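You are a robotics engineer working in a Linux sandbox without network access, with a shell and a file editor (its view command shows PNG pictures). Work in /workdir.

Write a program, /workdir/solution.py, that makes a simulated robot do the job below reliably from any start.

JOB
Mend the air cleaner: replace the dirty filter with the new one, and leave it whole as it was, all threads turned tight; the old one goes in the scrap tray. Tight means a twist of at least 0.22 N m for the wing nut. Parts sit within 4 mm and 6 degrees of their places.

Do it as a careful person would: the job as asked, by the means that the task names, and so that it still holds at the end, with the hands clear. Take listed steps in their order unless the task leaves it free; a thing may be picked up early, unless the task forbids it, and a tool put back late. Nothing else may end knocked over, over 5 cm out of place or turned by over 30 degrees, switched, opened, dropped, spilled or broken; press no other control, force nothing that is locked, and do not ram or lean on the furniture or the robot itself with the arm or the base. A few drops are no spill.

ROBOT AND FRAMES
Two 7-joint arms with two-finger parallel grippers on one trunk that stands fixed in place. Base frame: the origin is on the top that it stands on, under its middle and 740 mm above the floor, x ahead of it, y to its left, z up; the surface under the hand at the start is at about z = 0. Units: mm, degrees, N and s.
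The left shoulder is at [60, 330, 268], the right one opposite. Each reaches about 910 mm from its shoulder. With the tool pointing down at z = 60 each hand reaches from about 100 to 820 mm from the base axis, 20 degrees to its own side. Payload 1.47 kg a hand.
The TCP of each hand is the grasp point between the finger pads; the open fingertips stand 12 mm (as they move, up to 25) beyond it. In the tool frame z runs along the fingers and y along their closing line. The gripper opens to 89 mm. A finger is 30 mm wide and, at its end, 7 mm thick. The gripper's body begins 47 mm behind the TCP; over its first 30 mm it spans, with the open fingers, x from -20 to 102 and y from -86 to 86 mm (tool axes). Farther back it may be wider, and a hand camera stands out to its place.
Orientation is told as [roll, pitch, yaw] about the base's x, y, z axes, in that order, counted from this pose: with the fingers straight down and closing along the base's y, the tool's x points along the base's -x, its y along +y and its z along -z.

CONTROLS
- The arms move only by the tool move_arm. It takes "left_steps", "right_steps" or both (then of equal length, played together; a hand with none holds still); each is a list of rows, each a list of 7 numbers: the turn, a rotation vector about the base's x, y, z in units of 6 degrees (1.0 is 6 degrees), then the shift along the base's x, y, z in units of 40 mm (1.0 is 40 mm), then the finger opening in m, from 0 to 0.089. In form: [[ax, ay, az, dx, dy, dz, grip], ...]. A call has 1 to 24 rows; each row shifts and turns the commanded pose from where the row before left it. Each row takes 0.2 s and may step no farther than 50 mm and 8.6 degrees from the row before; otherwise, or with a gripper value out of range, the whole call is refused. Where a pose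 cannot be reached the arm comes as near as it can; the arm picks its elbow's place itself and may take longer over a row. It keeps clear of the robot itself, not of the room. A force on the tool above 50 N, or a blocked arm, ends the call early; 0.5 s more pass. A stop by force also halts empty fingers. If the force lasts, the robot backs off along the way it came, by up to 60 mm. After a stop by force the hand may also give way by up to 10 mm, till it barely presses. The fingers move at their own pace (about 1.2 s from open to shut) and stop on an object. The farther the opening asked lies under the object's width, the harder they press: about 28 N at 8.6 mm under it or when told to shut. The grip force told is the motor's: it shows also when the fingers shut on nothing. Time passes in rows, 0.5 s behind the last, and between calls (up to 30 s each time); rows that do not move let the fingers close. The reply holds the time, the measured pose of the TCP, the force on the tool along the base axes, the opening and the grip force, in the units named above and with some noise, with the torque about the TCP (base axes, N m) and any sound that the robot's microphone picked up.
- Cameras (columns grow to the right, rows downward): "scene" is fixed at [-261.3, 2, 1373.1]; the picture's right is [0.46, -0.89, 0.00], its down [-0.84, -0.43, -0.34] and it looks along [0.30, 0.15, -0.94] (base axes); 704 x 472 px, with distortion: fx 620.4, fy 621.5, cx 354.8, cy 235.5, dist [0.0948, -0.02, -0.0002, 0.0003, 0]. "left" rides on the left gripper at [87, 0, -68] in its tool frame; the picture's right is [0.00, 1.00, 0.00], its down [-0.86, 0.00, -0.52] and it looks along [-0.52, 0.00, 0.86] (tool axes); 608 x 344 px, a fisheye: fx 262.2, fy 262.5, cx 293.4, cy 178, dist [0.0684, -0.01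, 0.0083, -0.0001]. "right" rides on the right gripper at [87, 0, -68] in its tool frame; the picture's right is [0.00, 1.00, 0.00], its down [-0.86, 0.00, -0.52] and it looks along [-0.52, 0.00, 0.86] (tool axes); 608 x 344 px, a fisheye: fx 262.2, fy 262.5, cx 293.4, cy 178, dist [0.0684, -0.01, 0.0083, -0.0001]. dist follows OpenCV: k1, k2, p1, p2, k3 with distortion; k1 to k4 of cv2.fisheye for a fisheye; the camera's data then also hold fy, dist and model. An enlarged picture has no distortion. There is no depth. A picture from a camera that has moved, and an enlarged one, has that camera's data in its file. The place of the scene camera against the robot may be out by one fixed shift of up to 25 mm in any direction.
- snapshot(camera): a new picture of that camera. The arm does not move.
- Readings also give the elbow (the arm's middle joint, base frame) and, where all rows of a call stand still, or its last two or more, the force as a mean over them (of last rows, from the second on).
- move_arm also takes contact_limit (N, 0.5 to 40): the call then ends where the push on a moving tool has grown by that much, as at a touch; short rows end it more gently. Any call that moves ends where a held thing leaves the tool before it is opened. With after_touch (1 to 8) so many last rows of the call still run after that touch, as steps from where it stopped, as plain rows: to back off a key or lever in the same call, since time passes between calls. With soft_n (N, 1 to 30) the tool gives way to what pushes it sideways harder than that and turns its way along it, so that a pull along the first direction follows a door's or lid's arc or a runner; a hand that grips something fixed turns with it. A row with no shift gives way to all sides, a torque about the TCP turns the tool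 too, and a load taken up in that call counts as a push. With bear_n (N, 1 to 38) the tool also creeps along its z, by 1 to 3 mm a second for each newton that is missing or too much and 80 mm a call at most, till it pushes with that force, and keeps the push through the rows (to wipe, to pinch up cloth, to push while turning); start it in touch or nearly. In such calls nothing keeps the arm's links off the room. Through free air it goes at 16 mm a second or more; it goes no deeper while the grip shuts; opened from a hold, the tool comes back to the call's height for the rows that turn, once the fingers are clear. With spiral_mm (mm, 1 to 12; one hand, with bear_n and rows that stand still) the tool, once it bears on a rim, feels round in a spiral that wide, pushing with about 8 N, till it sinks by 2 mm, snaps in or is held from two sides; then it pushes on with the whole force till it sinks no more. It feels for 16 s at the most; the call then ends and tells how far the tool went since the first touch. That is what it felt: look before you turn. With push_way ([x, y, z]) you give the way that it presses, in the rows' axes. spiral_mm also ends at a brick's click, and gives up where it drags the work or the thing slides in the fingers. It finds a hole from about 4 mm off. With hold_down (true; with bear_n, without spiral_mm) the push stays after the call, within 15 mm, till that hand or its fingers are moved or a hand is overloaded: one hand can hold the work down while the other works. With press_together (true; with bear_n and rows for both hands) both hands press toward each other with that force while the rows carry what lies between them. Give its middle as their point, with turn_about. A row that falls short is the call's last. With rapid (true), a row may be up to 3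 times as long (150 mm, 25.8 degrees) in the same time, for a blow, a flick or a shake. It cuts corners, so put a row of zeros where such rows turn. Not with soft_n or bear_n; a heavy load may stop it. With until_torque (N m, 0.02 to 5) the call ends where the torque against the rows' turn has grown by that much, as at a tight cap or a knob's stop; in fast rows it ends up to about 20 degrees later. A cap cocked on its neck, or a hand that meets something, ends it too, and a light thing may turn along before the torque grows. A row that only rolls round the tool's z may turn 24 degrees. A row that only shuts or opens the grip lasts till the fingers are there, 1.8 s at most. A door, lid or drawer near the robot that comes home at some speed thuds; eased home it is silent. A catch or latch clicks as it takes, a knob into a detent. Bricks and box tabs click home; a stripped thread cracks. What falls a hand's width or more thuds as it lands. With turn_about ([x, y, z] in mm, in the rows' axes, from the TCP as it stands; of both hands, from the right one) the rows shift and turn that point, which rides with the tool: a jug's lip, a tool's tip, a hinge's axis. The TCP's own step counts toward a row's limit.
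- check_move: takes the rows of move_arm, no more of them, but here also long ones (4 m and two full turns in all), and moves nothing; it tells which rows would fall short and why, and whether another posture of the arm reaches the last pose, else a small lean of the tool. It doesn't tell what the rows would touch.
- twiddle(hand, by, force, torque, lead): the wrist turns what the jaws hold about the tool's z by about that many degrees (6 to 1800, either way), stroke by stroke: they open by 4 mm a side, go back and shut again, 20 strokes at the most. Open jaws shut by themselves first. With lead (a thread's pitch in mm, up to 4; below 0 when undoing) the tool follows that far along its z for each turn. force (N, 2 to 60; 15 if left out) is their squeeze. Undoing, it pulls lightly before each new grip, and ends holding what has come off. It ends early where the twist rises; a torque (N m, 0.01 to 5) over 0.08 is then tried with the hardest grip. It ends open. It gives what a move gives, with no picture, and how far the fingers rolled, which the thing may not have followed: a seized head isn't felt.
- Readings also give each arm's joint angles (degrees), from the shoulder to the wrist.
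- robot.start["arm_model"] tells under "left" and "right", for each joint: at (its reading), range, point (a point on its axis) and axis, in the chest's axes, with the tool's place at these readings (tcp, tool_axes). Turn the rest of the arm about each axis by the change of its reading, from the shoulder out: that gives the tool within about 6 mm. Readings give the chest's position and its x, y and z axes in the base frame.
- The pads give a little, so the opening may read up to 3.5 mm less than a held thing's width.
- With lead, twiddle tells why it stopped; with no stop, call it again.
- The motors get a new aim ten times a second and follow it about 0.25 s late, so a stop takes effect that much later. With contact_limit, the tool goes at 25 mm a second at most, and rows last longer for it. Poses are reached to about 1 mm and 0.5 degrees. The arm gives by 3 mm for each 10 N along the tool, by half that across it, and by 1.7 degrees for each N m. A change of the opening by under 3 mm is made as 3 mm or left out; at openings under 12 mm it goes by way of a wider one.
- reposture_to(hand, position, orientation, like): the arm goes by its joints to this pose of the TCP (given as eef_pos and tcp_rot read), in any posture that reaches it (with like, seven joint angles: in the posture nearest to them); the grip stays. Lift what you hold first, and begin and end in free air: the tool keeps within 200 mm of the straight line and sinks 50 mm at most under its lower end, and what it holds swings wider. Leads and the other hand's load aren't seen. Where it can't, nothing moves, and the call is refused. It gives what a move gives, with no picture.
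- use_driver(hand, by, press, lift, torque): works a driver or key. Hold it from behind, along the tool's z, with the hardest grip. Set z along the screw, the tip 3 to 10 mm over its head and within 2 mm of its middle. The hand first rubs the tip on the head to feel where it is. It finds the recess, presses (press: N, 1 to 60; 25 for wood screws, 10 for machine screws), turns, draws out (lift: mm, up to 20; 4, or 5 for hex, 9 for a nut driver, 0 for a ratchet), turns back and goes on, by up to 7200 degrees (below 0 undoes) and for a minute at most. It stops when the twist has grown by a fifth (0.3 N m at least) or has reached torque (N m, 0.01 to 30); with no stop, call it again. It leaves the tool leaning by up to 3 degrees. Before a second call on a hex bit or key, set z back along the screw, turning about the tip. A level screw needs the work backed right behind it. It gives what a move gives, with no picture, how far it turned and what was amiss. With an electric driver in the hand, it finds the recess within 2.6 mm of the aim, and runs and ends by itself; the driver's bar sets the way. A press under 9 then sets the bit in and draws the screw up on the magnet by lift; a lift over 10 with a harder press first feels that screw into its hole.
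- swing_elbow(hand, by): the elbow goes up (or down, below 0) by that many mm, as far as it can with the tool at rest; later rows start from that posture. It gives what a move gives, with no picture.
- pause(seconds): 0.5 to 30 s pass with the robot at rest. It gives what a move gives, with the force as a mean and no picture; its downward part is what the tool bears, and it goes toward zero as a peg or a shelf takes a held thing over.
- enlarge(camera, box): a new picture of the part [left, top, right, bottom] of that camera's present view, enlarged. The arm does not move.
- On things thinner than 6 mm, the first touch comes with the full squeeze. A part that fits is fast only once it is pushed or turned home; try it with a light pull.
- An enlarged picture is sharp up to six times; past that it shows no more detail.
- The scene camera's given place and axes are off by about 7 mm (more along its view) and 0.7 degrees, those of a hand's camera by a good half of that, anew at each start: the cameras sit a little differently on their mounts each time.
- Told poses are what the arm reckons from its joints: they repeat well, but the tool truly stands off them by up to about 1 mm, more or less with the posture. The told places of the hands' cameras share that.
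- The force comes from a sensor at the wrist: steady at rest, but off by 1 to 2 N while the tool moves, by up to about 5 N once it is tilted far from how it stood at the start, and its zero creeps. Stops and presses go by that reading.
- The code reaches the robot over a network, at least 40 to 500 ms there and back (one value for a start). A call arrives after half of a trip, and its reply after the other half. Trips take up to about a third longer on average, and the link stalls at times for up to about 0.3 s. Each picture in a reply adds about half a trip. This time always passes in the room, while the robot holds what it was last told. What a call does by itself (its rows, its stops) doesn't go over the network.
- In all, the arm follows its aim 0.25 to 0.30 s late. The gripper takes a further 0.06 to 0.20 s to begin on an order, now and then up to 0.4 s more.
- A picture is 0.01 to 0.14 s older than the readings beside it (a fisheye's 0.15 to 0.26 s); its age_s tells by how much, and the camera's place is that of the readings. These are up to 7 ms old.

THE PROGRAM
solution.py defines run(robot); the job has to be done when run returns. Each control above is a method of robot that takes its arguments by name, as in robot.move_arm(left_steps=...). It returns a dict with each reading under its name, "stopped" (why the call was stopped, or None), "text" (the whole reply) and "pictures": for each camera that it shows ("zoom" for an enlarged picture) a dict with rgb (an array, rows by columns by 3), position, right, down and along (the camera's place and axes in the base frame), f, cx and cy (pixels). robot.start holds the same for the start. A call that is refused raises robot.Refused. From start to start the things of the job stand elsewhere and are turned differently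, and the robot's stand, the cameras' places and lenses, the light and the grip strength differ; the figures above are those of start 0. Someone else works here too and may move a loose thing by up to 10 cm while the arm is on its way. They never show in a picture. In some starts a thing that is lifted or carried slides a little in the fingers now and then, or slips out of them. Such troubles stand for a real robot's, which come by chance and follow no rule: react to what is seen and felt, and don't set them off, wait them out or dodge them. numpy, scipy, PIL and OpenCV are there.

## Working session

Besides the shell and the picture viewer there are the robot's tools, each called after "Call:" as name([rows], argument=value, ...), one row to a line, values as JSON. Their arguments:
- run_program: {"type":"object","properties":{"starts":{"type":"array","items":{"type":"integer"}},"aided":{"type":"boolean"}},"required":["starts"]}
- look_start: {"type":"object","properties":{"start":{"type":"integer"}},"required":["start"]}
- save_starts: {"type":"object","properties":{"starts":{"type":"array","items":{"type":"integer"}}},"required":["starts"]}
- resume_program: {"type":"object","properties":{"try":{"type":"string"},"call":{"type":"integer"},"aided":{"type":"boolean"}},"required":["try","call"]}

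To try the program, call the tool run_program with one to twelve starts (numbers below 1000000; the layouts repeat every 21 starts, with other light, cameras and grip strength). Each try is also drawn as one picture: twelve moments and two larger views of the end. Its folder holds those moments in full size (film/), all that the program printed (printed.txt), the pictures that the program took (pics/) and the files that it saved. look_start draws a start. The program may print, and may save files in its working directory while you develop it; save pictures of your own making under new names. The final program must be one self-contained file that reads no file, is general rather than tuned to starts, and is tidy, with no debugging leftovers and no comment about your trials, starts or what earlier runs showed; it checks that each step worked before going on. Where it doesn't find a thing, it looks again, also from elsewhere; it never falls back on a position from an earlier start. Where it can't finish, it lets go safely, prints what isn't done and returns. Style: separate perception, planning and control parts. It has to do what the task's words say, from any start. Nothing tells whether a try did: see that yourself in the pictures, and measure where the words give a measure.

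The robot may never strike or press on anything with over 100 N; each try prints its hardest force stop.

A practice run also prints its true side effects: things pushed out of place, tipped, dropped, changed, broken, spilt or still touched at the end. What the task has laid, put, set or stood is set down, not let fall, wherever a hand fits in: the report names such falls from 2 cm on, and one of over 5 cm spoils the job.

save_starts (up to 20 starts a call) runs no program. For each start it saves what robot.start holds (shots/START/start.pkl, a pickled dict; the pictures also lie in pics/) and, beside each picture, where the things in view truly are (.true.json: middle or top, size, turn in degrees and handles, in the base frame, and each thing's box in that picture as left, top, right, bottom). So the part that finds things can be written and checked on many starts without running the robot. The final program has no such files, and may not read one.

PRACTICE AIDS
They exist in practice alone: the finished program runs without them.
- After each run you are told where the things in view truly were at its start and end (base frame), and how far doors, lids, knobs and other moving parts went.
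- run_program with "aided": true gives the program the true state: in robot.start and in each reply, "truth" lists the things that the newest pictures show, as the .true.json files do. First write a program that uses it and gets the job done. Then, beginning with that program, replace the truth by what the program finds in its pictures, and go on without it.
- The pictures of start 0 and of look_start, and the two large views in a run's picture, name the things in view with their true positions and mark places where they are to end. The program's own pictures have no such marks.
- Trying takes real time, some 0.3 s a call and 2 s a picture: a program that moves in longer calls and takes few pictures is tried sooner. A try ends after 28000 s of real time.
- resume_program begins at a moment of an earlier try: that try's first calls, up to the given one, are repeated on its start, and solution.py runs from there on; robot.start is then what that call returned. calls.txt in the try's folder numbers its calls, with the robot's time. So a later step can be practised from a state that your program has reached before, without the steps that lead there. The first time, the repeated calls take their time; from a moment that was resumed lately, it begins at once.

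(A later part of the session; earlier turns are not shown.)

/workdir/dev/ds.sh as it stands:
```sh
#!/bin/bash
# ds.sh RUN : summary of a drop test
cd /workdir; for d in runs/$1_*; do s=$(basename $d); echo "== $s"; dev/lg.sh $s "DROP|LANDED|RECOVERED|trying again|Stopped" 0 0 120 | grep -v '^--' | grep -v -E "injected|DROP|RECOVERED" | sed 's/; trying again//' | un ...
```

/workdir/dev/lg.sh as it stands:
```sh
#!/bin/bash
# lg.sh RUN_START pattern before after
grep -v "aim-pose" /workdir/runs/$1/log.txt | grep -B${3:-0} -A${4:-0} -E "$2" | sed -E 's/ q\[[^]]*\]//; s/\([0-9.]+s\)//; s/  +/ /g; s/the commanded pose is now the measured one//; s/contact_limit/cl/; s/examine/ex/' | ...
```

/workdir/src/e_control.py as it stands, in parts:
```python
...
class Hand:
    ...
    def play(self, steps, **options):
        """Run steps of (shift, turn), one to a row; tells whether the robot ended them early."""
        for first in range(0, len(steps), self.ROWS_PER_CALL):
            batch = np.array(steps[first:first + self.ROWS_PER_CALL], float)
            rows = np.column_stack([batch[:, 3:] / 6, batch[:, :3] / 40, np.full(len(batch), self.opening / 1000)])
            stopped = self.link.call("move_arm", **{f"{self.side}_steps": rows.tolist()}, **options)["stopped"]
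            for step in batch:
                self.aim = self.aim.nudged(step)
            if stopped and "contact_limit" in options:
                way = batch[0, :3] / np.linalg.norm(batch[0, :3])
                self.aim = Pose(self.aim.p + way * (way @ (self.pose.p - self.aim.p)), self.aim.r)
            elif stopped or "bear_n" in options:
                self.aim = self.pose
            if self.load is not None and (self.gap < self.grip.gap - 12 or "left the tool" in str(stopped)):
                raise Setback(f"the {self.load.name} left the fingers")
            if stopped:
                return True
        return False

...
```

Call:
run_program(starts=[0,3,5,8,11,13,15,16,19,20], aided=true)

```text
start 0: the program ran to its end; ended at 829 s after 532 calls; force stops 0; side effects: none; picture: runs/043_start0/film.png
truly, at the start (base frame, mm): new filter middle [114.0, 497.0, 25.0], turned -4.0 degrees; air cleaner lid middle [157.0, 170.0, 71.0], turned -90.0 degrees; sealing washer middle [157.0, 170.0, 91.0], turned -90.0 degrees; wing nut middle [157.0, 170.0, 107.0], turned -90.0 degrees; cleaner scrap top [217.0, -110.0, 4.0], turned -90.0 degrees; air cleaner leaflet middle [510.0, 110.0, 133.0], turned -88.0 degrees; scrap tray middle [217.0, -110.0, 20.0], turned -90.0 degrees
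truly, at the end (base frame, mm): new filter middle [114.0, 497.0, 25.0], turned -4.0 degrees; air cleaner lid middle [157.0, 170.0, 71.0], turned -90.0 degrees; sealing washer middle [268.0, 41.0, 5.0], turned 99.0 degrees; wing nut middle [309.0, 171.0, 12.0], turned -68.0 degrees; cleaner scrap top [217.0, -110.0, 4.0], turned -90.0 degrees; scrap tray middle [217.0, -110.0, 20.0], turned -90.0 degrees; air cleaner leaflet middle [510.0, 110.0, 133.0], turned -88.0 degrees
drops 7

start 3: the program ran to its end; ended at 856 s after 567 calls; force stops 0; side effects: none; picture: runs/043_start3/film.png
truly, at the start (base frame, mm): new filter middle [237.0, 457.0, 25.0], turned 104.0 degrees; air cleaner lid middle [157.0, 170.0, 71.0], turned -90.0 degrees; sealing washer middle [157.0, 170.0, 91.0], turned -90.0 degrees; wing nut middle [157.0, 170.0, 107.0], turned -90.0 degrees; cleaner scrap top [217.0, -110.0, 4.0], turned -90.0 degrees; air cleaner leaflet middle [464.0, 213.0, 133.0], turned -95.0 degrees
truly, at the end (base frame, mm): new filter middle [237.0, 457.0, 25.0], turned 104.0 degrees; air cleaner lid middle [157.0, 171.0, 71.0], turned -90.0 degrees; sealing washer middle [299.0, 181.0, 5.0], turned 51.0 degrees; wing nut middle [350.0, -289.0, 12.0], turned 18.0 degrees; cleaner scrap top [217.0, -110.0, 4.0], turned -90.0 degrees; air cleaner leaflet middle [464.0, 213.0, 133.0], turned -95.0 degrees; scrap tray middle [217.0, -110.0, 20.0], turned -90.0 degrees
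drops 8

start 5: the program ran to its end; ended at 703 s after 492 calls; force stops 0; side effects: none; picture: runs/043_start5/film.png
truly, at the start (base frame, mm): new filter middle [247.0, 454.0, 25.0], turned 68.0 degrees; air cleaner lid middle [157.0, 170.0, 71.0], turned -90.0 degrees; sealing washer middle [157.0, 170.0, 91.0], turned -90.0 degrees; wing nut middle [157.0, 170.0, 107.0], turned -90.0 degrees; cleaner scrap top [217.0, -110.0, 4.0], turned -90.0 degrees; air cleaner leaflet middle [462.0, 49.0, 133.0], turned -83.0 degrees; scrap tray middle [217.0, -110.0, 20.0], turned -90.0 degrees
truly, at the end (base frame, mm): new filter middle [247.0, 454.0, 25.0], turned 68.0 degrees; air cleaner lid middle [157.0, 170.0, 71.0], turned -90.0 degrees; sealing washer middle [193.0, 168.0, 80.0], turned -86.0 degrees; wing nut middle [300.0, 60.0, 12.0], turned 30.0 degrees; cleaner scrap top [217.0, -110.0, 4.0], turned -90.0 degrees; air cleaner leaflet middle [462.0, 49.0, 133.0], turned -83.0 degrees; scrap tray middle [217.0, -110.0, 20.0], turned -90.0 degrees
Stopped, because there is no room to set down the washer
drops 6

start 8: the program ran to its end; ended at 824 s after 542 calls; force stops 0; side effects: none; picture: runs/043_start8/film.png
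truly, at the start (base frame, mm): new filter middle [253.0, 545.0, 25.0], turned -73.0 degrees; air cleaner lid middle [157.0, 170.0, 71.0], turned -90.0 degrees; sealing washer middle [157.0, 170.0, 91.0], turned -90.0 degrees; wing nut middle [157.0, 170.0, 107.0], turned -90.0 degrees; cleaner scrap top [217.0, -110.0, 4.0], turned -90.0 degrees; air cleaner leaflet middle [492.0, 261.0, 133.0], turned -89.0 degrees; scrap tray middle [217.0, -110.0, 20.0], turned -90.0 degrees
truly, at the end (base frame, mm): new filter middle [253.0, 545.0, 25.0], turned -73.0 degrees; air cleaner lid middle [157.0, 170.0, 71.0], turned -90.0 degrees; sealing washer middle [310.0, 71.0, 5.0], turned 159.0 degrees; wing nut middle [309.0, 171.0, 12.0], turned -110.0 degrees; cleaner scrap top [217.0, -110.0, 4.0], turned -90.0 degrees; scrap tray middle [217.0, -110.0, 20.0], turned -90.0 degrees; air cleaner leaflet middle [492.0, 261.0, 133.0], turned -89.0 degrees
drops 8

start 11: the program ran to its end; ended at 928 s after 557 calls; force stops 0; side effects: none; picture: runs/043_start11/film.png
truly, at the start (base frame, mm): new filter middle [209.0, 403.0, 25.0], turned -17.0 degrees; air cleaner lid middle [157.0, 170.0, 71.0], turned -90.0 degrees; sealing washer middle [157.0, 170.0, 91.0], turned -90.0 degrees; wing nut middle [157.0, 170.0, 107.0], turned -90.0 degrees; cleaner scrap top [217.0, -110.0, 4.0], turned -90.0 degrees; air cleaner leaflet middle [478.0, 272.0, 133.0], turned -102.0 degrees; scrap tray middle [217.0, -110.0, 20.0], turned -90.0 degrees
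truly, at the end (base frame, mm): new filter middle [209.0, 403.0, 25.0], turned -17.0 degrees; air cleaner lid middle [157.0, 170.0, 71.0], turned -90.0 degrees; sealing washer middle [300.0, 191.0, 5.0], turned -10.0 degrees; wing nut middle [380.0, -260.0, 12.0], turned -159.0 degrees; cleaner scrap top [217.0, -110.0, 4.0], turned -90.0 degrees; air cleaner leaflet middle [478.0, 272.0, 133.0], turned -102.0 degrees; scrap tray middle [217.0, -110.0, 20.0], turned -90.0 degrees
drops 8

start 13: the program ran to its end; ended at 1022 s after 613 calls; force stops 0; side effects: none; picture: runs/043_start13/film.png
truly, at the start (base frame, mm): new filter middle [230.0, 465.0, 25.0], turned -79.0 degrees; air cleaner lid middle [157.0, 170.0, 71.0], turned -90.0 degrees; sealing washer middle [157.0, 170.0, 91.0], turned -90.0 degrees; wing nut middle [157.0, 170.0, 107.0], turned -90.0 degrees; cleaner scrap top [217.0, -110.0, 4.0], turned -90.0 degrees; air cleaner leaflet middle [464.0, 257.0, 133.0], turned -100.0 degrees; scrap tray middle [217.0, -110.0, 20.0], turned -90.0 degrees
truly, at the end (base frame, mm): new filter middle [230.0, 465.0, 25.0], turned -79.0 degrees; air cleaner lid middle [157.0, 171.0, 71.0], turned -90.0 degrees; sealing washer middle [460.0, -291.0, 5.0], turned -130.0 degrees; wing nut middle [370.0, -271.0, 12.0], turned -159.0 degrees; cleaner scrap top [217.0, -110.0, 4.0], turned -90.0 degrees; scrap tray middle [217.0, -110.0, 20.0], turned -90.0 degrees
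drops 8

start 15: the program ran to its end; ended at 764 s after 530 calls; force stops 0; side effects: none; picture: runs/043_start15/film.png
truly, at the start (base frame, mm): new filter middle [240.0, 544.0, 25.0], turned -96.0 degrees; air cleaner lid middle [157.0, 170.0, 71.0], turned -90.0 degrees; sealing washer middle [157.0, 170.0, 91.0], turned -90.0 degrees; wing nut middle [157.0, 170.0, 107.0], turned -90.0 degrees; cleaner scrap top [217.0, -110.0, 4.0], turned -90.0 degrees; air cleaner leaflet middle [527.0, 140.0, 133.0], turned -91.0 degrees; scrap tray middle [217.0, -110.0, 20.0], turned -90.0 degrees
truly, at the end (base frame, mm): new filter middle [240.0, 544.0, 25.0], turned -96.0 degrees; air cleaner lid middle [157.0, 171.0, 71.0], turned -90.0 degrees; sealing washer middle [301.0, 59.0, 5.0], turned 2.0 degrees; wing nut middle [310.0, 170.0, 12.0], turned -109.0 degrees; cleaner scrap top [217.0, -110.0, 4.0], turned -90.0 degrees; scrap tray middle [217.0, -110.0, 20.0], turned -90.0 degrees; air cleaner leaflet middle [527.0, 140.0, 133.0], turned -91.0 degrees
drops 8

start 16: the program ran to its end; ended at 818 s after 501 calls; force stops 0; side effects: none; picture: runs/043_start16/film.png
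truly, at the start (base frame, mm): new filter middle [251.0, 397.0, 25.0], turned -163.0 degrees; air cleaner lid middle [157.0, 170.0, 71.0], turned -90.0 degrees; sealing washer middle [157.0, 170.0, 91.0], turned -90.0 degrees; wing nut middle [157.0, 170.0, 107.0], turned -90.0 degrees; cleaner scrap top [217.0, -110.0, 4.0], turned -90.0 degrees; air cleaner leaflet middle [484.0, 178.0, 133.0], turned -92.0 degrees; scrap tray middle [217.0, -110.0, 20.0], turned -90.0 degrees
truly, at the end (base frame, mm): new filter middle [251.0, 397.0, 25.0], turned -163.0 degrees; air cleaner lid middle [157.0, 170.0, 71.0], turned -90.0 degrees; sealing washer middle [310.0, 71.0, 5.0], turned -81.0 degrees; wing nut middle [310.0, 170.0, 12.0], turned -107.0 degrees; cleaner scrap top [217.0, -110.0, 4.0], turned -90.0 degrees; air cleaner leaflet middle [484.0, 178.0, 133.0], turned -92.0 degrees; scrap tray middle [217.0, -110.0, 20.0], turned -90.0 degrees
drops 8

start 19: the program ran to its end; ended at 483 s after 303 calls; force stops 0; side effects: none; picture: runs/043_start19/film.png
truly, at the start (base frame, mm): new filter middle [208.0, 470.0, 25.0], turned -137.0 degrees; air cleaner lid middle [157.0, 170.0, 71.0], turned -90.0 degrees; sealing washer middle [157.0, 170.0, 91.0], turned -90.0 degrees; wing nut middle [157.0, 170.0, 107.0], turned -90.0 degrees; cleaner scrap top [217.0, -110.0, 4.0], turned -90.0 degrees; air cleaner leaflet middle [510.0, 67.0, 133.0], turned -96.0 degrees; scrap tray middle [217.0, -110.0, 20.0], turned -90.0 degrees
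truly, at the end (base frame, mm): new filter middle [208.0, 470.0, 25.0], turned -137.0 degrees; air cleaner lid middle [157.0, 170.0, 71.0], turned -90.0 degrees; sealing washer middle [164.0, 133.0, 73.0], turned -168.0 degrees; wing nut middle [310.0, 170.0, 12.0], turned 70.0 degrees; cleaner scrap top [217.0, -110.0, 4.0], turned -90.0 degrees; scrap tray middle [217.0, -110.0, 20.0], turned -90.0 degrees; air cleaner leaflet middle [510.0, 67.0, 133.0], turned -96.0 degrees
Stopped, because there is no room to set down the washer
drops 1

start 20: the program ran to its end; ended at 931 s after 521 calls; force stops 0; side effects: none; picture: runs/043_start20/film.png
truly, at the start (base frame, mm): new filter middle [270.0, 377.0, 25.0], turned -49.0 degrees; air cleaner lid middle [157.0, 170.0, 71.0], turned -90.0 degrees; sealing washer middle [157.0, 170.0, 91.0], turned -90.0 degrees; wing nut middle [157.0, 170.0, 107.0], turned -90.0 degrees; cleaner scrap top [217.0, -110.0, 4.0], turned -90.0 degrees; air cleaner leaflet middle [526.0, 161.0, 133.0], turned -92.0 degrees; scrap tray middle [217.0, -110.0, 20.0], turned -90.0 degrees
truly, at the end (base frame, mm): new filter middle [270.0, 377.0, 25.0], turned -49.0 degrees; air cleaner lid middle [157.0, 170.0, 71.0], turned -90.0 degrees; sealing washer middle [277.0, 52.0, 5.0], turned -130.0 degrees; wing nut middle [309.0, 170.0, 12.0], turned -70.0 degrees; cleaner scrap top [217.0, -110.0, 4.0], turned -90.0 degrees; scrap tray middle [217.0, -110.0, 20.0], turned -90.0 degrees; air cleaner leaflet middle [526.0, 161.0, 133.0], turned -92.0 degrees
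drops 6
```

```bash
cd /workdir && dev/ds.sh 043 | grep -E "==|[a-z]{4} [a-z]" | cut -c1-220; f(){ grep -v aim-pose runs/$1/log.txt | grep -B$3 -A$4 -m1 "$2" | sed -E 's/ q\[[^]]*\] E\[[^]]*\]//; s/\([0-9.]+s\)//; s/  +/ /g; s/contact_limit/cl/; s/examine/ex/; s/wing nut/nut/; s/right hand out of reach, approached as far as the arm can//; s/the force on the tool changed.*//' | cut -c1-150; }; f 043_start19 "no room to set" 22 2; echo; f 043_start5 "no room to set" 10 2; grep -h "far corner" runs/043_start{5,19}/log.txt
```

```text
== 043_start0
L ([257, 45, 5], 0, -65, [0, 9]);the washer left the fingers;
== 043_start11
== 043_start13
the washer left the fingers;
L ([441, -273, 5], 0, -173, [0, 9]);the washer left the fingers;
L ([461, -290, 5], 180, -145, [0, 9]);the washer left the fingers;
== 043_start15
== 043_start16
== 043_start19
L ([165, 133, 77], 158, -171, [68, 86]);15  there is no room to set down the washer;Stopped, because there is no room to set down the washer;
== 043_start20
L ([296, 53, 5], 0, -113, [0, 9]);the washer left the fingers;
L ([241, 58, 5], 0, -119, [0, 9]);the washer left the fingers;
== 043_start3
== 043_start5
L ([193, 167, 81], 135, -81, [68, 94]);15  there is no room to set down the washer;Stopped, because there is no room to set down the washer;
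== 043_start8
 #246 r 17 p[156.6, 169.1, 147.1] r[0.1, 0.4, -50.0] F[0.1, -0.1, -0.4] T-0.02 g25.2 
 #247 r 1 p[157.0, 168.9, 146.9] r[0.1, 0.4, -50.0] F[0.0, 0.0, 0.1] T-0.01 g33.1 
 #248 r 2 p[157.4, 169.4, 192.8] r[0.2, 0.5, -50.0] F[0.1, 0.0, 0.1] T-0.01 g33.1 
 #249 r 1 p[157.8, 169.3, 192.6] r[0.1, 0.4, -50.0] F[0.1, -0.1, 0.2] T-0.01 g0.0 
DROP 1 washer from [156.2 170.1 121. ]
 (injected); trying again
 #250 r 3 p[157.7, 169.3, 192.6] r[0.1, 0.4, -50.0] F[0.0, 0.0, 0.2] T-0.01 g0.0 
 #251 r 3 p[157.7, 169.6, 230.5] r[0.2, 0.5, -50.0] F[-0.3, 0.2, 0.0] T-0.01 g0.0 
 #252 r REPOS p[156.1, 169.2, 230.4] r[0.1, 0.5, -50.0] F[0.0, 0.0, -0.1] T-0.01 g0.0 
 #253 r 4 p[156.1, 171.3, 156.5] r[-0.1, 0.0, -39.9] F[0.2, 0.2, 0.2] T0.01 g0.0 
 #254 r 1 p[156.0, 170.9, 156.2] r[-0.1, 0.0, -40.0] F[0.2, 0.1, 0.3] T-0.01 g42.0 
LANDED ([165.0, 133.0, 77.0], 158, -171.0, [68.0, 86.0])
 @256 ex washer: [151.1 155.2 87.6] tilt 0.0 yaw -10 q 0.18 TRUE [165.0, 133.0, 77.0] z[68.0, 86.0] tilt 158 yaw -171.0
 #257 r 4 p[157.0, 170.2, 230.7] r[-0.2, 0.1, -51.2] F[0.1, 0.0, 0.1] T0.0 g42.0 
 @259 sweep washer: [163.6 136.4 73.8] tilt 22.0 yaw 12 q 0.82 TRUE [165.0, 133.0, 77.0] z[68.0, 86.0] tilt 158 yaw -171.0
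 #260 r 7 p[155.8, 97.5, 146.5] r[0.0, -0.2, -71.7] F[0.0, -0.1, 0.1] T0.0 g42.0 
 #261 r 3 p[164.6, 132.3, 139.1] r[0.0, -0.2, -77.8] F[0.1, -0.1, 0.3] T0.0 g42.0 
 @263 ex washer: [163.7 135.6 73.2] tilt 21.1 yaw 14 q 0.70 TRUE [165.0, 133.0, 77.0] z[68.0, 86.0] tilt 158 yaw -171.0
 #264 r 2 p[164.9, 131.2, 118.4] r[0.0, -0.1, -76.6] F[-0.1, -0.1, 0.2] T-0.01 g42.0 
 #265 r 10 {'cl': 4} p[164.5, 132.2, 95.4] r[0.0, -0.1, -76.6] F[0.1, -0.2, 0.1] T-0.01 g42.0 
 #266 r 1 p[164.5, 132.4, 95.7] r[0.1, 0.0, -76.6] F[0.3, -0.1, 0.3] T0.0 g25.2 
 #267 r 7 {'cl': 12} p[164.3, 131.1, 121.6] r[0.0, 0.0, -76.6] F[-0.3, 0.0, -0.3] T-0.01 g25.2 
 there is no room to set down the washer; trying again
 #268 r 3 p[164.3, 131.2, 121.9] r[0.0, 0.0, -76.6] F[-0.1, -0.1, -0.2] T0.0 g25.2 
 #269 r 2 p[164.0, 131.6, 141.3] r[0.0, -0.1, -76.6] F[0.0, -0.1, 0.0] T0.0 g25.2 

LANDED ([193.0, 167.0, 81.0], 135, -81.0, [68.0, 94.0])
 @447 sweep washer: [190. 166.9 78.8] tilt 46.1 yaw 94 q 0.84 TRUE [193.0, 167.0, 81.0] z[68.0, 94.0] tilt 135 yaw -81.0
 #448 r 6 p[181.0, 108.2, 172.4] r[-0.1, -0.2, -140.6] F[-0.6, 0.1, 0.7] T0.02 g0.0 
 #449 r 7 p[198.3, 168.8, 143.7] r[0.0, 0.0, -175.8] F[-0.7, 0.2, 0.6] T0.03 g0.0 
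 #450 r 1 p[197.9, 168.7, 143.3] r[0.0, 0.0, -175.8] F[-0.5, 0.1, 0.5] T0.02 g41.7 
 @452 ex washer: [191.3 166.5 79.4] tilt 43.1 yaw 92 q 0.77 TRUE [193.0, 167.0, 81.0] z[68.0, 94.0] tilt 135 yaw -81.0
 #453 r 2 p[198.0, 166.0, 124.5] r[0.2, 0.0, -178.1] F[-0.5, 0.1, 0.6] T0.02 g41.7 
 #454 r 11 {'cl': 4} p[197.4, 167.0, 99.1] r[-0.3, 0.1, -178.0] F[-0.5, 0.1, 0.6] T0.03 g41.7 
 #455 r 1 p[198.0, 167.4, 99.1] r[-0.3, 0.1, -178.0] F[-0.2, 0.2, 0.8] T0.02 g26.1 
 #456 r 6 {'cl': 12} p[197.5, 167.7, 121.8] r[-0.4, 0.1, -178.0] F[-0.4, 0.2, 0.4] T0.02 g26.1 
 there is no room to set down the washer; trying again
 #457 r 3 p[197.5, 167.6, 121.5] r[-0.3, 0.1, -178.0] F[-0.6, 0.2, 0.3] T0.02 g26.1 
 #458 r 2 p[197.6, 167.2, 141.2] r[-0.3, 0.1, -178.0] F[-0.7, 0.1, 0.4] T0.03 g26.1 
   far corner [620. 720.] parking {'lid': [390.0, -300.0], 'wing nut': [300.0, 60.0], 'washer': [300.0, 140.0]}
   far corner [620. 730.] parking {'lid': [430.0, -280.0], 'wing nut': [310.0, 170.0], 'washer': [300.0, 60.0]}
```

```bash
cd /workdir; wc -l src/*.py; cat src/d_planning.py
```

```text
  108 src/a_geometry.py
  148 src/b_shapes.py
  350 src/c_vision.py
  284 src/d_planning.py
  209 src/e_control.py
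  267 src/f_skills.py
  296 src/g_job.py
 1662 total
# ======================================================================================
# Planning
# ======================================================================================

class Arm:
    """The reach of one arm, in polar terms about its base.

    A polar pose is (azimuth, radius, z, twist, lean about x, lean about y).  The twist is
    the hand's turn against the arm, 0 with the camera on the far side.
    """

    AZIMUTH, RADIUS, Z, TWIST = range(4)
    NEAREST, FARTHEST, MOST_TWIST = 200.0, 780.0, 165.0

    def __init__(self, readings, side):
        model = readings["arm_model"][side]
        chest = Pose(readings["chest position"], np.transpose(readings["chest axes"]))
        self.zero, self.limits = np.array(model["at"]), np.transpose(model["range"])
        self.pivots, self.axes = chest.apply(model["point"]), model["axis"] @ chest.r.T
        self.tool = chest @ Pose(model["tcp"], Rotation.from_matrix(np.transpose(model["tool_axes"])).as_matrix())
        self.base = self.pivots[0] * [1, 1, 0]

    def forward(self, joints):
        """The tool's pose at some joint angles."""
        pose = self.tool
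        for pivot, rotation in zip(self.pivots[::-1], turn(self.axes * (joints - self.zero)[:, None])[::-1]):
            pose = Pose(pivot - rotation @ pivot, rotation) @ pose
        return pose

    def posture(self, pose, swivel=0.0):
        """Joint angles for a pose with the elbow up and the upper arm swivelled by so much."""
        azimuth, _, _, twist = self.polar(pose)[:4]
        sign = np.sign(self.axes[0, 2])
        seed = np.clip([sign * azimuth, -10, swivel, 130, 0, 55, -sign * twist], *self.limits * 0.99)

        def misses(joints):
            reached = self.forward(joints)
            return np.r_[reached.p - pose.p, 5 * turn_vector(reached.r @ pose.r.T), joints[2] - swivel]
        return least_squares(misses, seed, bounds=self.limits, max_nfev=40).x

    def polar(self, pose):
        lean = turn_between(-UP, pose.axis)
        azimuth = heading(pose.p - self.base)
        twist = wrap(heading(lean.T @ pose.r[:, 0]) - azimuth)
        return np.array([azimuth, apart(pose.p, self.base), pose.p[2], twist, *turn_vector(lean)[:2]])

    def pose(self, azimuth, radius, z, twist, lean_x=0.0, lean_y=0.0):
        down = tool_down(self.base + radius * toward(azimuth) + z * UP, twist + azimuth - 180)
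        return down.nudged(np.r_[0, 0, 0, lean_x, lean_y, 0])


def bulk(gap, stroke=0.0, load=None, hold=None):
    """Points over the underside of the hand, its fingertips' inward stroke and its load, in the tool's frame."""
    finger = [(0, 0), (7, 0), (12, 17), (17, 42), (28, 54), (42, 63)] + [(-way, 0) for way in np.arange(3, stroke, 3)]
    fingers = [(x, side * (gap / 2 + out), fingertip_reach(gap) - back)
               for x in (-15, -5, 5, 15) for side in (-1, 1) for out, back in finger]
    camera, palm = grid((42, 21), 10.5) + [60, 0, -47], grid((20, 70), 10) - 60 * UP
    parts = [fingers, camera, palm, ring(55, -77, 30), ring(80, -170, 40)]
    if load is not None:
        disc = grid(load.radius, 12)
        disc = np.vstack([disc[np.linalg.norm(disc, axis=1) < load.radius], ring(load.radius, 0, 48)])
        parts += [hold.apply(disc), hold.apply(disc + load.height * UP)]
    return np.vstack(parts)


class Grip:
    """A way to take a part: the opening before, the gap after, and where the TCP stands in its frame.

    A small part that has toppled is pinched at the height given as pinch, with the fingers
    down and the camera on the side from which the hand can lean to right it.
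    """

    def __init__(self, opening, gap, height, pinch=None, radius=0.0, yaws=range(0, 360, 10)):
        self.opening, self.gap, self.height, self.pinch = opening, gap, height, pinch
        self.body = bulk(opening, (opening - gap) / 2 - 2)
        self.local = [tool_down(side * toward(yaw + 90) + height * UP, yaw)
                      for yaw in yaws for side in {radius, -radius}]

    def fits(self, gap):
        return abs(gap - self.gap) <= 3

    def tools(self, part, pose):
        """The tool poses for a part that lies so."""
        along_axis = [pose @ tool for tool in self.local]
        if self.pinch is None or pose.tilt < 12:
            return along_axis if pose.tilt < 55 else []
        place = pose.apply(self.pinch * UP) + 7 * pose.axis * [1, 1, 0]
        place[2] = max(place[2] - 6.7, part.lowest(pose) + 1.5) + fingertip_reach(self.gap)
        return [tool_down(place, heading(tool.r[:, 1]) - 90) for tool in along_axis
                if abs(tool.r[2, 1]) < 0.35 and tool.r[2, 0] < 0.4]


class RoughGrip(Grip):
    """Any hold from above on a small part, good only for moving it to where there is room.

    Close to something tall, the fingers may stand aside of the part's middle and the hand may lean away.
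    """

    def __init__(self, opening, aside, lean):
        super().__init__(opening, 14.5, 27)
        self.body = bulk(opening, opening / 2)
        leaning = Pose([aside, 0, -15 * np.sin(np.radians(lean))], turn([0, -lean, 0])) @ Pose(-self.height * UP)
        self.local = [tool_down(np.zeros(3), yaw) @ leaning for yaw in range(0, 360, 10)]

    def fits(self, gap):
        return gap > 4

    def tools(self, part, pose):
        skin = pose.apply(part.skin)
        tools = [Pose([*skin[:, :2].mean(axis=0), part.lowest(pose)]) @ tool for tool in self.local]
        return [tool for tool in tools if np.abs(tool.local(skin)[:, 1]).max() < self.opening / 2 - 3]


FILTER_WALL, LID_KNOB, WASHER_RIM = Grip(35, 24, 54, radius=57.5), Grip(62, 48, 42.5), Grip(42, 25.8, 27, 4.5)
NUT_TIPS, NUT_FLATS = Grip(58, 45.8, 27.5, 17.3, yaws=(90, 270)), Grip(58, 14.5, 28.5, yaws=(0, 180))
PROPER_GRIP = {NEW_FILTER: FILTER_WALL, DIRTY_FILTER: FILTER_WALL, LID: LID_KNOB, WASHER: WASHER_RIM, NUT: NUT_TIPS}
STANCES = [(0, 0), (8, 0), (-8, 0), (-8, 20), (12, 0), (-12, 0), (15, 0), (-15, 0), (18, 0), (-18, 0)]
ROUGH_GRIPS = [RoughGrip(opening, aside, lean) for aside, lean in STANCES for opening in (56, 44, 35, 26)]
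MOST_LEAN = 60.0


def standing(part, hold, place, yaw):
    """The tool pose that stands a held part on a place, as upright as the hand can lean for it."""
    tool = turn(yaw * UP) @ hold.r.T
    lean = turn_vector(turn_between(-UP, tool[:, 2]))
    attitude = turn(lean * (MOST_LEAN / max(np.linalg.norm(lean), MOST_LEAN) - 1)) @ turn(yaw * UP)
    return Pose(place - part.lowest(Pose(np.zeros(3), attitude)) * UP, attitude) @ hold.inverse()


class Layout:
    """What is known to stand where, and where the table was seen bare."""

    CELL, CORNER, SIZE = 2.0, np.array([-300.0, -700.0]), (600, 850)
    POST_RADIUS = 68.0

    def __init__(self, posts):
        self.posts = np.array(posts)
        self.things, self.traces = {}, {}
        self.floor = grid((450, 750), 10) + [300, 150, 0]
        self.bare = np.zeros(len(self.floor), bool)
        self.far_corner = np.full(2, np.inf)

    def lose(self, shape):
        """Stop counting on a thing's place, but keep it as the spot to search from."""
        if shape in self.things:
            self.traces[shape] = self.things.pop(shape).p

    def note_bare(self, view):
        """Mark the floor points that have the table's colour in a view."""
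        self.bare |= view.has_colour(self.floor, ((-0.08, 0.08), (-0.1, 0.1)))
        table = self.floor[self.room() > 25]
        if len(table):
            self.far_corner = table[:, :2].max(axis=0)

    def room(self):
        """For each floor point, the radius of the bare table round it."""
        bare = cv2.medianBlur(np.uint8(self.bare).reshape(91, 151), 3)
        return 10 * cv2.distanceTransform(np.pad(bare, 1), cv2.DIST_L2, 5)[1:-1, 1:-1].ravel()

    def relief(self, margin, *without):
        """A function that gives the height of the tallest thing within margin of points.

        A margin below 0 pares the things down instead, which bares the table under overhangs.
        """
        def cells(points):
            index = np.clip((points[..., :2] - self.CORNER) / self.CELL + 0.5, 0, np.subtract(self.SIZE, 1))
            return tuple(np.moveaxis(index.astype(int), -1, 0))

        def disc(radius):
            return cv2.getStructuringElement(cv2.MORPH_ELLIPSE, (2 * int(round(radius / self.CELL)) + 1,) * 2)
        heights = np.zeros(self.SIZE, np.float32)
        for shape, pose in self.things.items():
            if shape not in without:
                skin = pose.apply(shape.skin)
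                np.maximum.at(heights, cells(skin), skin[:, 2])
        heights = cv2.dilate(heights, disc(abs(margin)))
        if margin < 0:
            heights = cv2.erode(heights, disc(-2 * margin))
        return lambda points: heights[cells(points)]

    def seat(self, part):
        """Where a part belongs in the cleaner."""
        return self.things[PAN].p + SEAT[part] * UP

    def on_stud(self, pose):
        return PAN in self.things and apart(pose.p, self.things[PAN].p) < 3 and pose.tilt < 10 and pose.p[2] < STUD_TOP

    def sunk(self, part, pose, margin, *without):
        """How far a part reaches into what is under it; below 0 it floats."""
        skin = pose.apply(part.skin)
        return (self.relief(margin, part, *without)(skin) - skin[:, 2]).max()

    def may_lie(self, part, pose):
        """Whether a small part could stay in a pose; the leaflet's drawings of the parts could not."""
        return not part.small or self.on_stud(pose) or (
            np.all(pose.p[:2] < self.far_corner + 20)
            and self.sunk(part, pose, -8) < 8 and self.sunk(part, pose, 8, LEAFLET) > -8)

    def rested(self, part, pose, view):
        """A small part's sighting, made surer by knowing what it must rest on."""
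        if not part.small:
            return pose
        if self.on_stud(pose):
            return slid_onto(pose, view, self.things[PAN].p, view.tool.r[:, 0])
        return slid_onto(pose, view, pose.raised(self.sunk(part, pose, 2)).p, UP)

    def crowding(self, points):
        """How far points come too near the robot's posts, or pass the table's far sides, where a wall may be."""
        nearest = np.linalg.norm(points[:, None, :2] - self.posts[:, :2], axis=-1).min()
        return max(self.POST_RADIUS + 15 - nearest, (points[:, :2] - self.far_corner).max(), 0)


def best_tool_pose(arm, layout, poses, body, now, without=None):
    """Of some tool poses, the one that leaves the hand most room and is easiest to reach, or None."""
    polar = np.array([arm.polar(pose) for pose in poses])
    radius, twist = polar[:, Arm.RADIUS], polar[:, Arm.TWIST]
    outward_lean = np.array([pose.axis @ toward(heading(pose.p - arm.base)) for pose in poses])
    points = np.array([pose.apply(body) for pose in poses])
    crowding = np.array([layout.crowding(cloud) for cloud in points])
    cost = (0.03 * np.abs(radius - 380) + np.maximum(245 - radius, 0)
            + 0.03 * np.abs(twist - arm.polar(now)[Arm.TWIST]) + 0.3 * np.maximum(np.abs(twist) - 105, 0)
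            + 0.2 * np.linalg.norm(polar[:, 4:], axis=1) + 100 * np.maximum(outward_lean, 0)
            + 2 * crowding + 1000 * (crowding > 14))
    for margin, price in ((2, 1000), (6, 60), (14, 20), (28, 6)):
        cost += price * np.any(layout.relief(margin, without)(points) > points[..., 2] + 1, axis=1)
    cost += 1000 * ((radius < Arm.NEAREST) | (radius > Arm.FARTHEST) | (np.abs(twist) > Arm.MOST_TWIST))
    return poses[int(np.argmin(cost))] if cost.min() < 1000 else None


def lowest_clear(pose, body, relief):
    """The lowest TCP height over a pose's place at which the body stays above the relief."""
    points = pose.apply(body)
    return pose.p[2] + float((relief(points) - points[:, 2]).max())


def polar_ways(first, last):
    """Smooth ways from one polar pose to another: the direct one and some that bend inward."""
    change = np.abs(last - first)
    for lead, bend in [(0.5, 0)] + [(lead, bend) for lead in (0, 0.5, 1) for bend in (-360, -240, -120)]:
        if -bend > 12 * change[Arm.AZIMUTH] + 4 * change[Arm.TWIST]:
            continue
        control = (first + last) / 2
        control[Arm.AZIMUTH] = first[Arm.AZIMUTH] + lead * (last - first)[Arm.AZIMUTH]
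        control[Arm.RADIUS] += bend
        count = max(change[Arm.AZIMUTH] / 3, (change[Arm.RADIUS] - bend) / 20, change[Arm.TWIST:].max() / 6)
        share = np.linspace(0, 1, int(count) + 2)[:, None]
        way = (1 - share) ** 2 * first + 2 * share * (1 - share) * control + share ** 2 * last
        if way[:, Arm.RADIUS].min() > min(first[Arm.RADIUS], last[Arm.RADIUS], 240) - 1:
            yield way, -0.03 * bend


def plan_route(arm, layout, start, goal, body, headroom):
    """Poses that swing the hand about its base to a goal, no higher than it takes to clear everything."""
    reliefs, routes = [(layout.relief(16), 0), (layout.relief(6), 45)], []
    for way, detour in polar_ways(arm.polar(start), arm.polar(goal)):
        poses = [arm.pose(*polar) for polar in way]
        along = length_along(np.array([pose.p[:2] for pose in poses]))
        cost = detour + 0.08 * along[-1] + 3 * sum(layout.crowding(pose.apply(body)) for pose in poses)
        for relief, price in reliefs:
            needed = np.array([lowest_clear(pose, body, relief) + headroom for pose in poses])
            needed[[0, -1]] = np.maximum(needed[[0, -1]], [start.p[2], goal.p[2]])
            heights = np.maximum((needed - np.abs(along[:, None] - along)).max(axis=1), min(start.p[2], goal.p[2]))
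            routes.append((cost + price + (heights.mean() + heights.max()) / 2, poses, heights))
    _, poses, heights = min(routes, key=lambda route: route[0])
    return [pose.at_height(z) for pose, z in zip(poses, heights)] + [goal]


def choose_parking(arm, layout, work, parts):
    """Roomy places on the bare table for some parts, the biggest first; None if there are none."""
    floor, room, places = layout.floor, layout.room(), {}
    radius = np.linalg.norm(floor - arm.base, axis=1)
    way, from_walls = np.linalg.norm(floor - work, axis=1), (layout.far_corner - floor[:, :2]).min(axis=1)
    for margin in (40, 70, 100):
        room = np.where(layout.relief(margin)(floor) > 0.8 * margin + 30, np.minimum(room, margin), room)
    for part in sorted(parts, key=lambda shape: -shape.radius):
        spare = np.where((radius > 260) & (radius < 620), np.minimum(room - part.radius, from_walls - 80), -1)
        best = int(np.argmax(np.minimum(spare, 55) - 0.02 * way))
        if spare[best] < 0:
            return None
        places[part] = floor[best]
        room = np.minimum(room, np.linalg.norm(floor - floor[best], axis=1) - part.radius)
    return places
```

```bash
cd /workdir; cat src/f_skills.py
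```

```text
# ======================================================================================
# Control: finding, taking and setting down
# ======================================================================================

class Worker:
    """The skills of one hand among the things on the table."""

    TUCKED, SEARCH_HEIGHT, HIGH = 240.0, 230.0, 400.0

    def __init__(self, hand, layout, azimuths, rest_azimuth):
        self.hand, self.arm, self.layout, self.rest_azimuth = hand, hand.arm, layout, rest_azimuth
        self.lookouts = [self.arm.base + radius * toward(azimuth) for radius in (220, 390, 560)
                         for azimuth in np.arange(*azimuths, np.degrees(170 / radius))]

    def clear_of(self, pose, margin, headroom):
        """The pose at the height where hand and load pass over all that is within margin."""
        return pose.at_height(lowest_clear(pose, self.hand.body, self.layout.relief(margin)) + headroom)

    @property
    def headroom(self):
        """A load is carried low, but high enough that it may slide or swing in the fingers."""
        hand = self.hand
        return 40 if hand.load is None else 16 if hand.load.small and hand.holds_squarely else 30

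    def travel(self, goal):
        """Go to a pose by a route that passes over everything."""
        hand = self.hand
        route = plan_route(self.arm, self.layout, hand.aim, goal, hand.body, self.headroom)
        hand.cruise(route, step=40 if hand.load is None else 25)

    def stand_over(self, place, z, twist):
        """Go straight over a place, or as near to that as there is reach and room."""
        azimuth, farthest = heading(place - self.arm.base), np.clip(apart(place, self.arm.base), self.TUCKED, 680)
        goals = [self.arm.pose(azimuth, radius, z, twist) for radius in np.arange(farthest, self.TUCKED - 1, -15)]
        goal = min(goals, key=lambda pose: self.layout.crowding(pose.apply(self.hand.body)))
        with suppress(OutOfReach):
            self.travel(goal.at_height(max(z, self.clear_of(goal, 20, 30).p[2])))

    def swing_to(self, azimuth, twist):
        """Draw the hand in, high over everything, and swing it round its base."""
        now = self.arm.polar(self.hand.aim)
        clear = self.HIGH - 150 if PAN in self.layout.things else self.HIGH
        self.hand.move(self.hand.aim.at_height(max(now[Arm.Z], clear)))
        self.travel(self.arm.pose(now[Arm.AZIMUTH], self.TUCKED + 20, self.HIGH, np.clip(now[Arm.TWIST], -120, 120)))
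        self.travel(self.arm.pose(azimuth, self.TUCKED + 20, self.HIGH, twist))

    def withdraw(self):
        """Take the arm out of the other's way."""
        self.swing_to(self.rest_azimuth, 90)
        self.travel(self.arm.pose(self.rest_azimuth, 400, self.HIGH, 90))
        self.hand.straighten(slack=8)
        return True

    def plan_tool(self, poses, grip, twists=None, without=None):
        """The best of some tool poses, within a range of twists if one is given; None if none will do."""
        if twists is not None:
            poses = [pose for pose in poses if twists[0] <= self.arm.polar(pose)[Arm.TWIST] < twists[1]]
        return best_tool_pose(self.arm, self.layout, poses, grip.body, self.hand.aim, without) if poses else None

    def plan_grasp(self, part, grip, twists=None):
        """The tool pose for a grip on a part, or None if there is no room for it."""
        return self.plan_tool(grip.tools(part, self.layout.things[part]), grip, twists, part)

    def look_down_at(self, shape, place, z):
        """Stand over a place with the camera on its most open side."""
        relief, azimuth = self.layout.relief(10, shape), heading(place - self.arm.base)
        self.stand_over(place, z, min(range(-100, 101, 25), key=lambda twist: (
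            relief(place + (shape.radius + 10) * toward(azimuth + twist)) + 0.05 * abs(twist - self.hand.twist))))

    def guesses(self, shape):
        """Where a thing may be: where it was, back on its seat, or what looks like it, the nearest first."""
        layout, spots = self.layout, self.lookouts
        if shape in layout.things:
            yield layout.things[shape]
        layout.lose(shape)
        if shape in layout.traces:
            trace = layout.traces[shape]
            if shape in SEAT and apart(trace, layout.seat(shape)) < 30:
                yield upright(layout.seat(shape))
                layout.things.pop(shape)
            spots = [trace, *sorted(spots, key=lambda spot: apart(spot, trace))]
        for spot in spots:
            self.look_down_at(shape, spot, self.SEARCH_HEIGHT)
            view = self.hand.look(spot * [1, 1, 0], 125 + shape.radius)
            for sighting in sweep(shape, view, spot, layout):
                if sighting.quality > LIKELY:
                    yield sighting.pose
                    layout.things.pop(shape, None)

    def examine_from_above(self, shape, guess, height):
        self.look_down_at(shape, guess.p, guess.p[2] + shape.height + height)
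        view = self.hand.look(shape.middle(guess), shape.radius + 24)
        return examine(shape, guess, view), view

    def examine_for_grasp(self, part, guess, twists):
        tool = self.plan_grasp(part, PROPER_GRIP[part], twists)
        if tool is None or tool.tilt < 168:
            return self.examine_from_above(part, guess, 60 + part.radius)
        self.travel(tool.raised(35 + 0.6 * part.radius))
        self.hand.set_opening(PROPER_GRIP[part].opening)
        view = self.hand.look(part.middle(guess), part.radius + 24)
        return examine(part, guess, view), view

    def find(self, shape, twists=None, to_grip=True):
        """Measure how a thing lies; one that is to be gripped is seen with the hand turned for that."""
        things = self.layout.things
        for guess in self.guesses(shape):
            for _ in range(3):
                things[shape] = guess
                sighting, view = (self.examine_for_grasp(shape, guess, twists) if to_grip
                                  else self.examine_from_above(shape, guess, 170))
                if sighting.quality < SURE or not self.layout.may_lie(shape, sighting.pose):
                    break
                things[shape] = self.layout.rested(shape, sighting.pose, view)
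                if np.linalg.norm(things[shape].p - guess.p) < 8 and abs(things[shape].tilt - guess.tilt) < 8:
                    return things[shape]
                guess = things[shape]
        raise Failure(f"the {shape.name} is nowhere to be seen")

    def calibrate(self, part, guess):
        """Look at a level part from several sides to correct the camera; gives its pose, or None."""
        views = []
        self.layout.things[part] = guess
        for above, twist in ((200, -80), (110, -80), (110, 10), (110, 100)):
            self.stand_over(guess.p, guess.p[2] + part.height + above, twist)
            views.append(self.hand.look(part.middle(guess), part.radius + 35))
        pose = self.hand.camera.calibrate(part, guess, views)
        if pose is None:
            self.layout.lose(part)
        else:
            self.layout.things[part] = pose
        return pose

    def grasp(self, part, grip, twists=None):
        """Shut the fingers on a part that has just been found."""
        hand, grasp = self.hand, self.plan_grasp(part, grip, twists)
        if grasp is None:
            raise Setback(f"there is no room to grip the {part.name}")
        tallest = grasp.local(self.layout.things[part].apply(part.skin))[:, 2].min()
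        ready = Pose(grasp.apply(UP * (tallest - 32)), grasp.r)
        if np.linalg.norm(turn_vector(ready.r @ hand.aim.r.T)) > 25:
            self.travel(ready)
        hand.set_opening(grip.opening)
        hand.move(ready, step=15)
        for _ in range(2):
            if not hand.feel(grasp, step=2.5, force=4):
                break
        if np.linalg.norm(hand.pose.p - grasp.p) > 2.5:
            raise Setback(f"the fingers met something on their way round the {part.name}")
        self.shut(part, grip)

    def shut(self, part, grip):
        self.hand.grip = grip
        self.hand.set_opening(0)
        if not grip.fits(self.hand.gap):
            self.release()
            raise Setback(f"the fingers did not shut on the {part.name} as they should")

    def lift(self, part):
        """Raise a gripped part until it is clear of what it sat on; one that is caught is left where it was."""
        hand, start, away = self.hand, self.hand.aim, np.zeros(3)
        hand.load, hand.hold = part, hand.pose.inverse() @ self.layout.things.pop(part)
        if hand.grip in ROUGH_GRIPS:
            hand.hold = hand.grip.local[0].inverse()
            away = (hand.pose.p - hand.load_pose.p) * [1, 1, 0]  # out from under an overhang
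        clear = self.clear_of(Pose(start.p + away, start.r), 6, 10)
        for _ in range(3):
            if not hand.feel(clear, step=4, force=12):
                return
        hand.feel(start)
        self.release()
        raise Setback(f"the {part.name} does not come free")

    def check_hold(self):
        """Measure how the load sits in the fingers; gives its pose."""
        hand, part = self.hand, self.hand.load
        view = hand.look(part.middle(hand.load_pose), part.radius + 18)
        sighting = examine_held(part, hand.load_pose, view)
        if sighting.quality > LIKELY:
            hand.hold = hand.pose.inverse() @ sighting.pose
        return hand.load_pose

    def carry(self, place, twists=None):
        """Bring the load level over a place; gives the tool's pose for setting it there."""
        hand, part = self.hand, self.hand.load
        tool = self.plan_tool([standing(part, hand.hold, place, yaw) for yaw in range(0, 360, 10)], hand.grip, twists)
        if tool is None:
            raise Setback(f"there is no room to set down the {part.name}")
        self.travel(self.clear_of(tool, 36, self.headroom))
        for _ in range(2):
            held = self.check_hold()
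            tool = standing(part, hand.hold, place, held.yaw)
            hand.settle(self.clear_of(tool, 8, 4))
            if held.tilt < 4:
                break
        return tool

    def lower(self, tool):
        """Lower the load until it touches; gives how far that is above the tool's pose."""
        hand = self.hand
        for _ in range(4):
            before = hand.pose.p[2]
            if not hand.feel(hand.aim.at_height(tool.p[2] - 6)):
                raise Setback(f"the {hand.load.name} found nothing to rest on")
            if hand.pose.p[2] < tool.p[2] + 2 or hand.pose.p[2] > before - 1:
                break
        return hand.pose.p[2] - tool.p[2]

    def set_down(self, place):
        """Set the load on a place and let go.

        A load that stops too high has either slid in the fingers or caught on the stud.
        """
        hand, part = self.hand, self.hand.load
        tool = self.carry(place)
        if self.lower(tool) > 2.5:
            yaw = self.check_hold().yaw
            tool = standing(part, hand.hold, place, yaw)
        if hand.pose.p[2] > tool.p[2] + 2.5 and apart(place, self.layout.things[PAN].p) < 10:
            hand.stand(6, bear_n=6, spiral_mm=4)
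            hand.ease()
            self.lower(tool)
        if hand.pose.p[2] > tool.p[2] + 4:
            raise Setback(f"the {part.name} stopped short of its place")
        self.release()

    def lay_aside(self, place):
        """Put down a part that is not held squarely, so that the next grip on it is better."""
        hand = self.hand
        if hand.grip not in ROUGH_GRIPS:
            self.set_down(place)
            return
        twist = hand.twist - np.copysign(60, hand.twist)
        tool = self.arm.pose(heading(place - self.arm.base), apart(place, self.arm.base), hand.grip.height, twist)
        self.travel(tool.raised(20))
        self.lower(tool)
        self.release()

    def release(self):
        """Open the fingers and draw them back; a part that was stood down aslant will tip upright."""
        hand = self.hand
        if hand.load is not None:
            self.layout.things[hand.load] = upright(hand.load_pose.p, hand.load_pose.yaw)
        hand.let_go()
        hand.move(Pose(hand.aim.apply(-35 * UP), hand.aim.r), step=15)

    def recover(self):
        """After a setback, note what the fingers hold and get up into free air."""
        hand, part = self.hand, self.hand.load
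        hand.load, height = None, hand.aim.p[2] + 20
        hand.stand()
        if part is not None and hand.gap > 4:
            hand.load = part
        elif part is not None:
            self.layout.traces[part], height = hand.load_pose.p, max(height, self.SEARCH_HEIGHT)
        elif hand.opening == 0:
            hand.let_go()
        hand.follow([hand.aim.at_height(height)], step=15)
        if height >= self.SEARCH_HEIGHT:
            hand.straighten(slack=15)
        else:
            hand.raise_elbow()
        if self.layout.crowding(hand.aim.apply(hand.body)) > 5:
            azimuth, radius, z, twist = self.arm.polar(hand.aim)[:4]
            self.stand_over(self.arm.base + (radius - 60) * toward(azimuth), z, twist)
```

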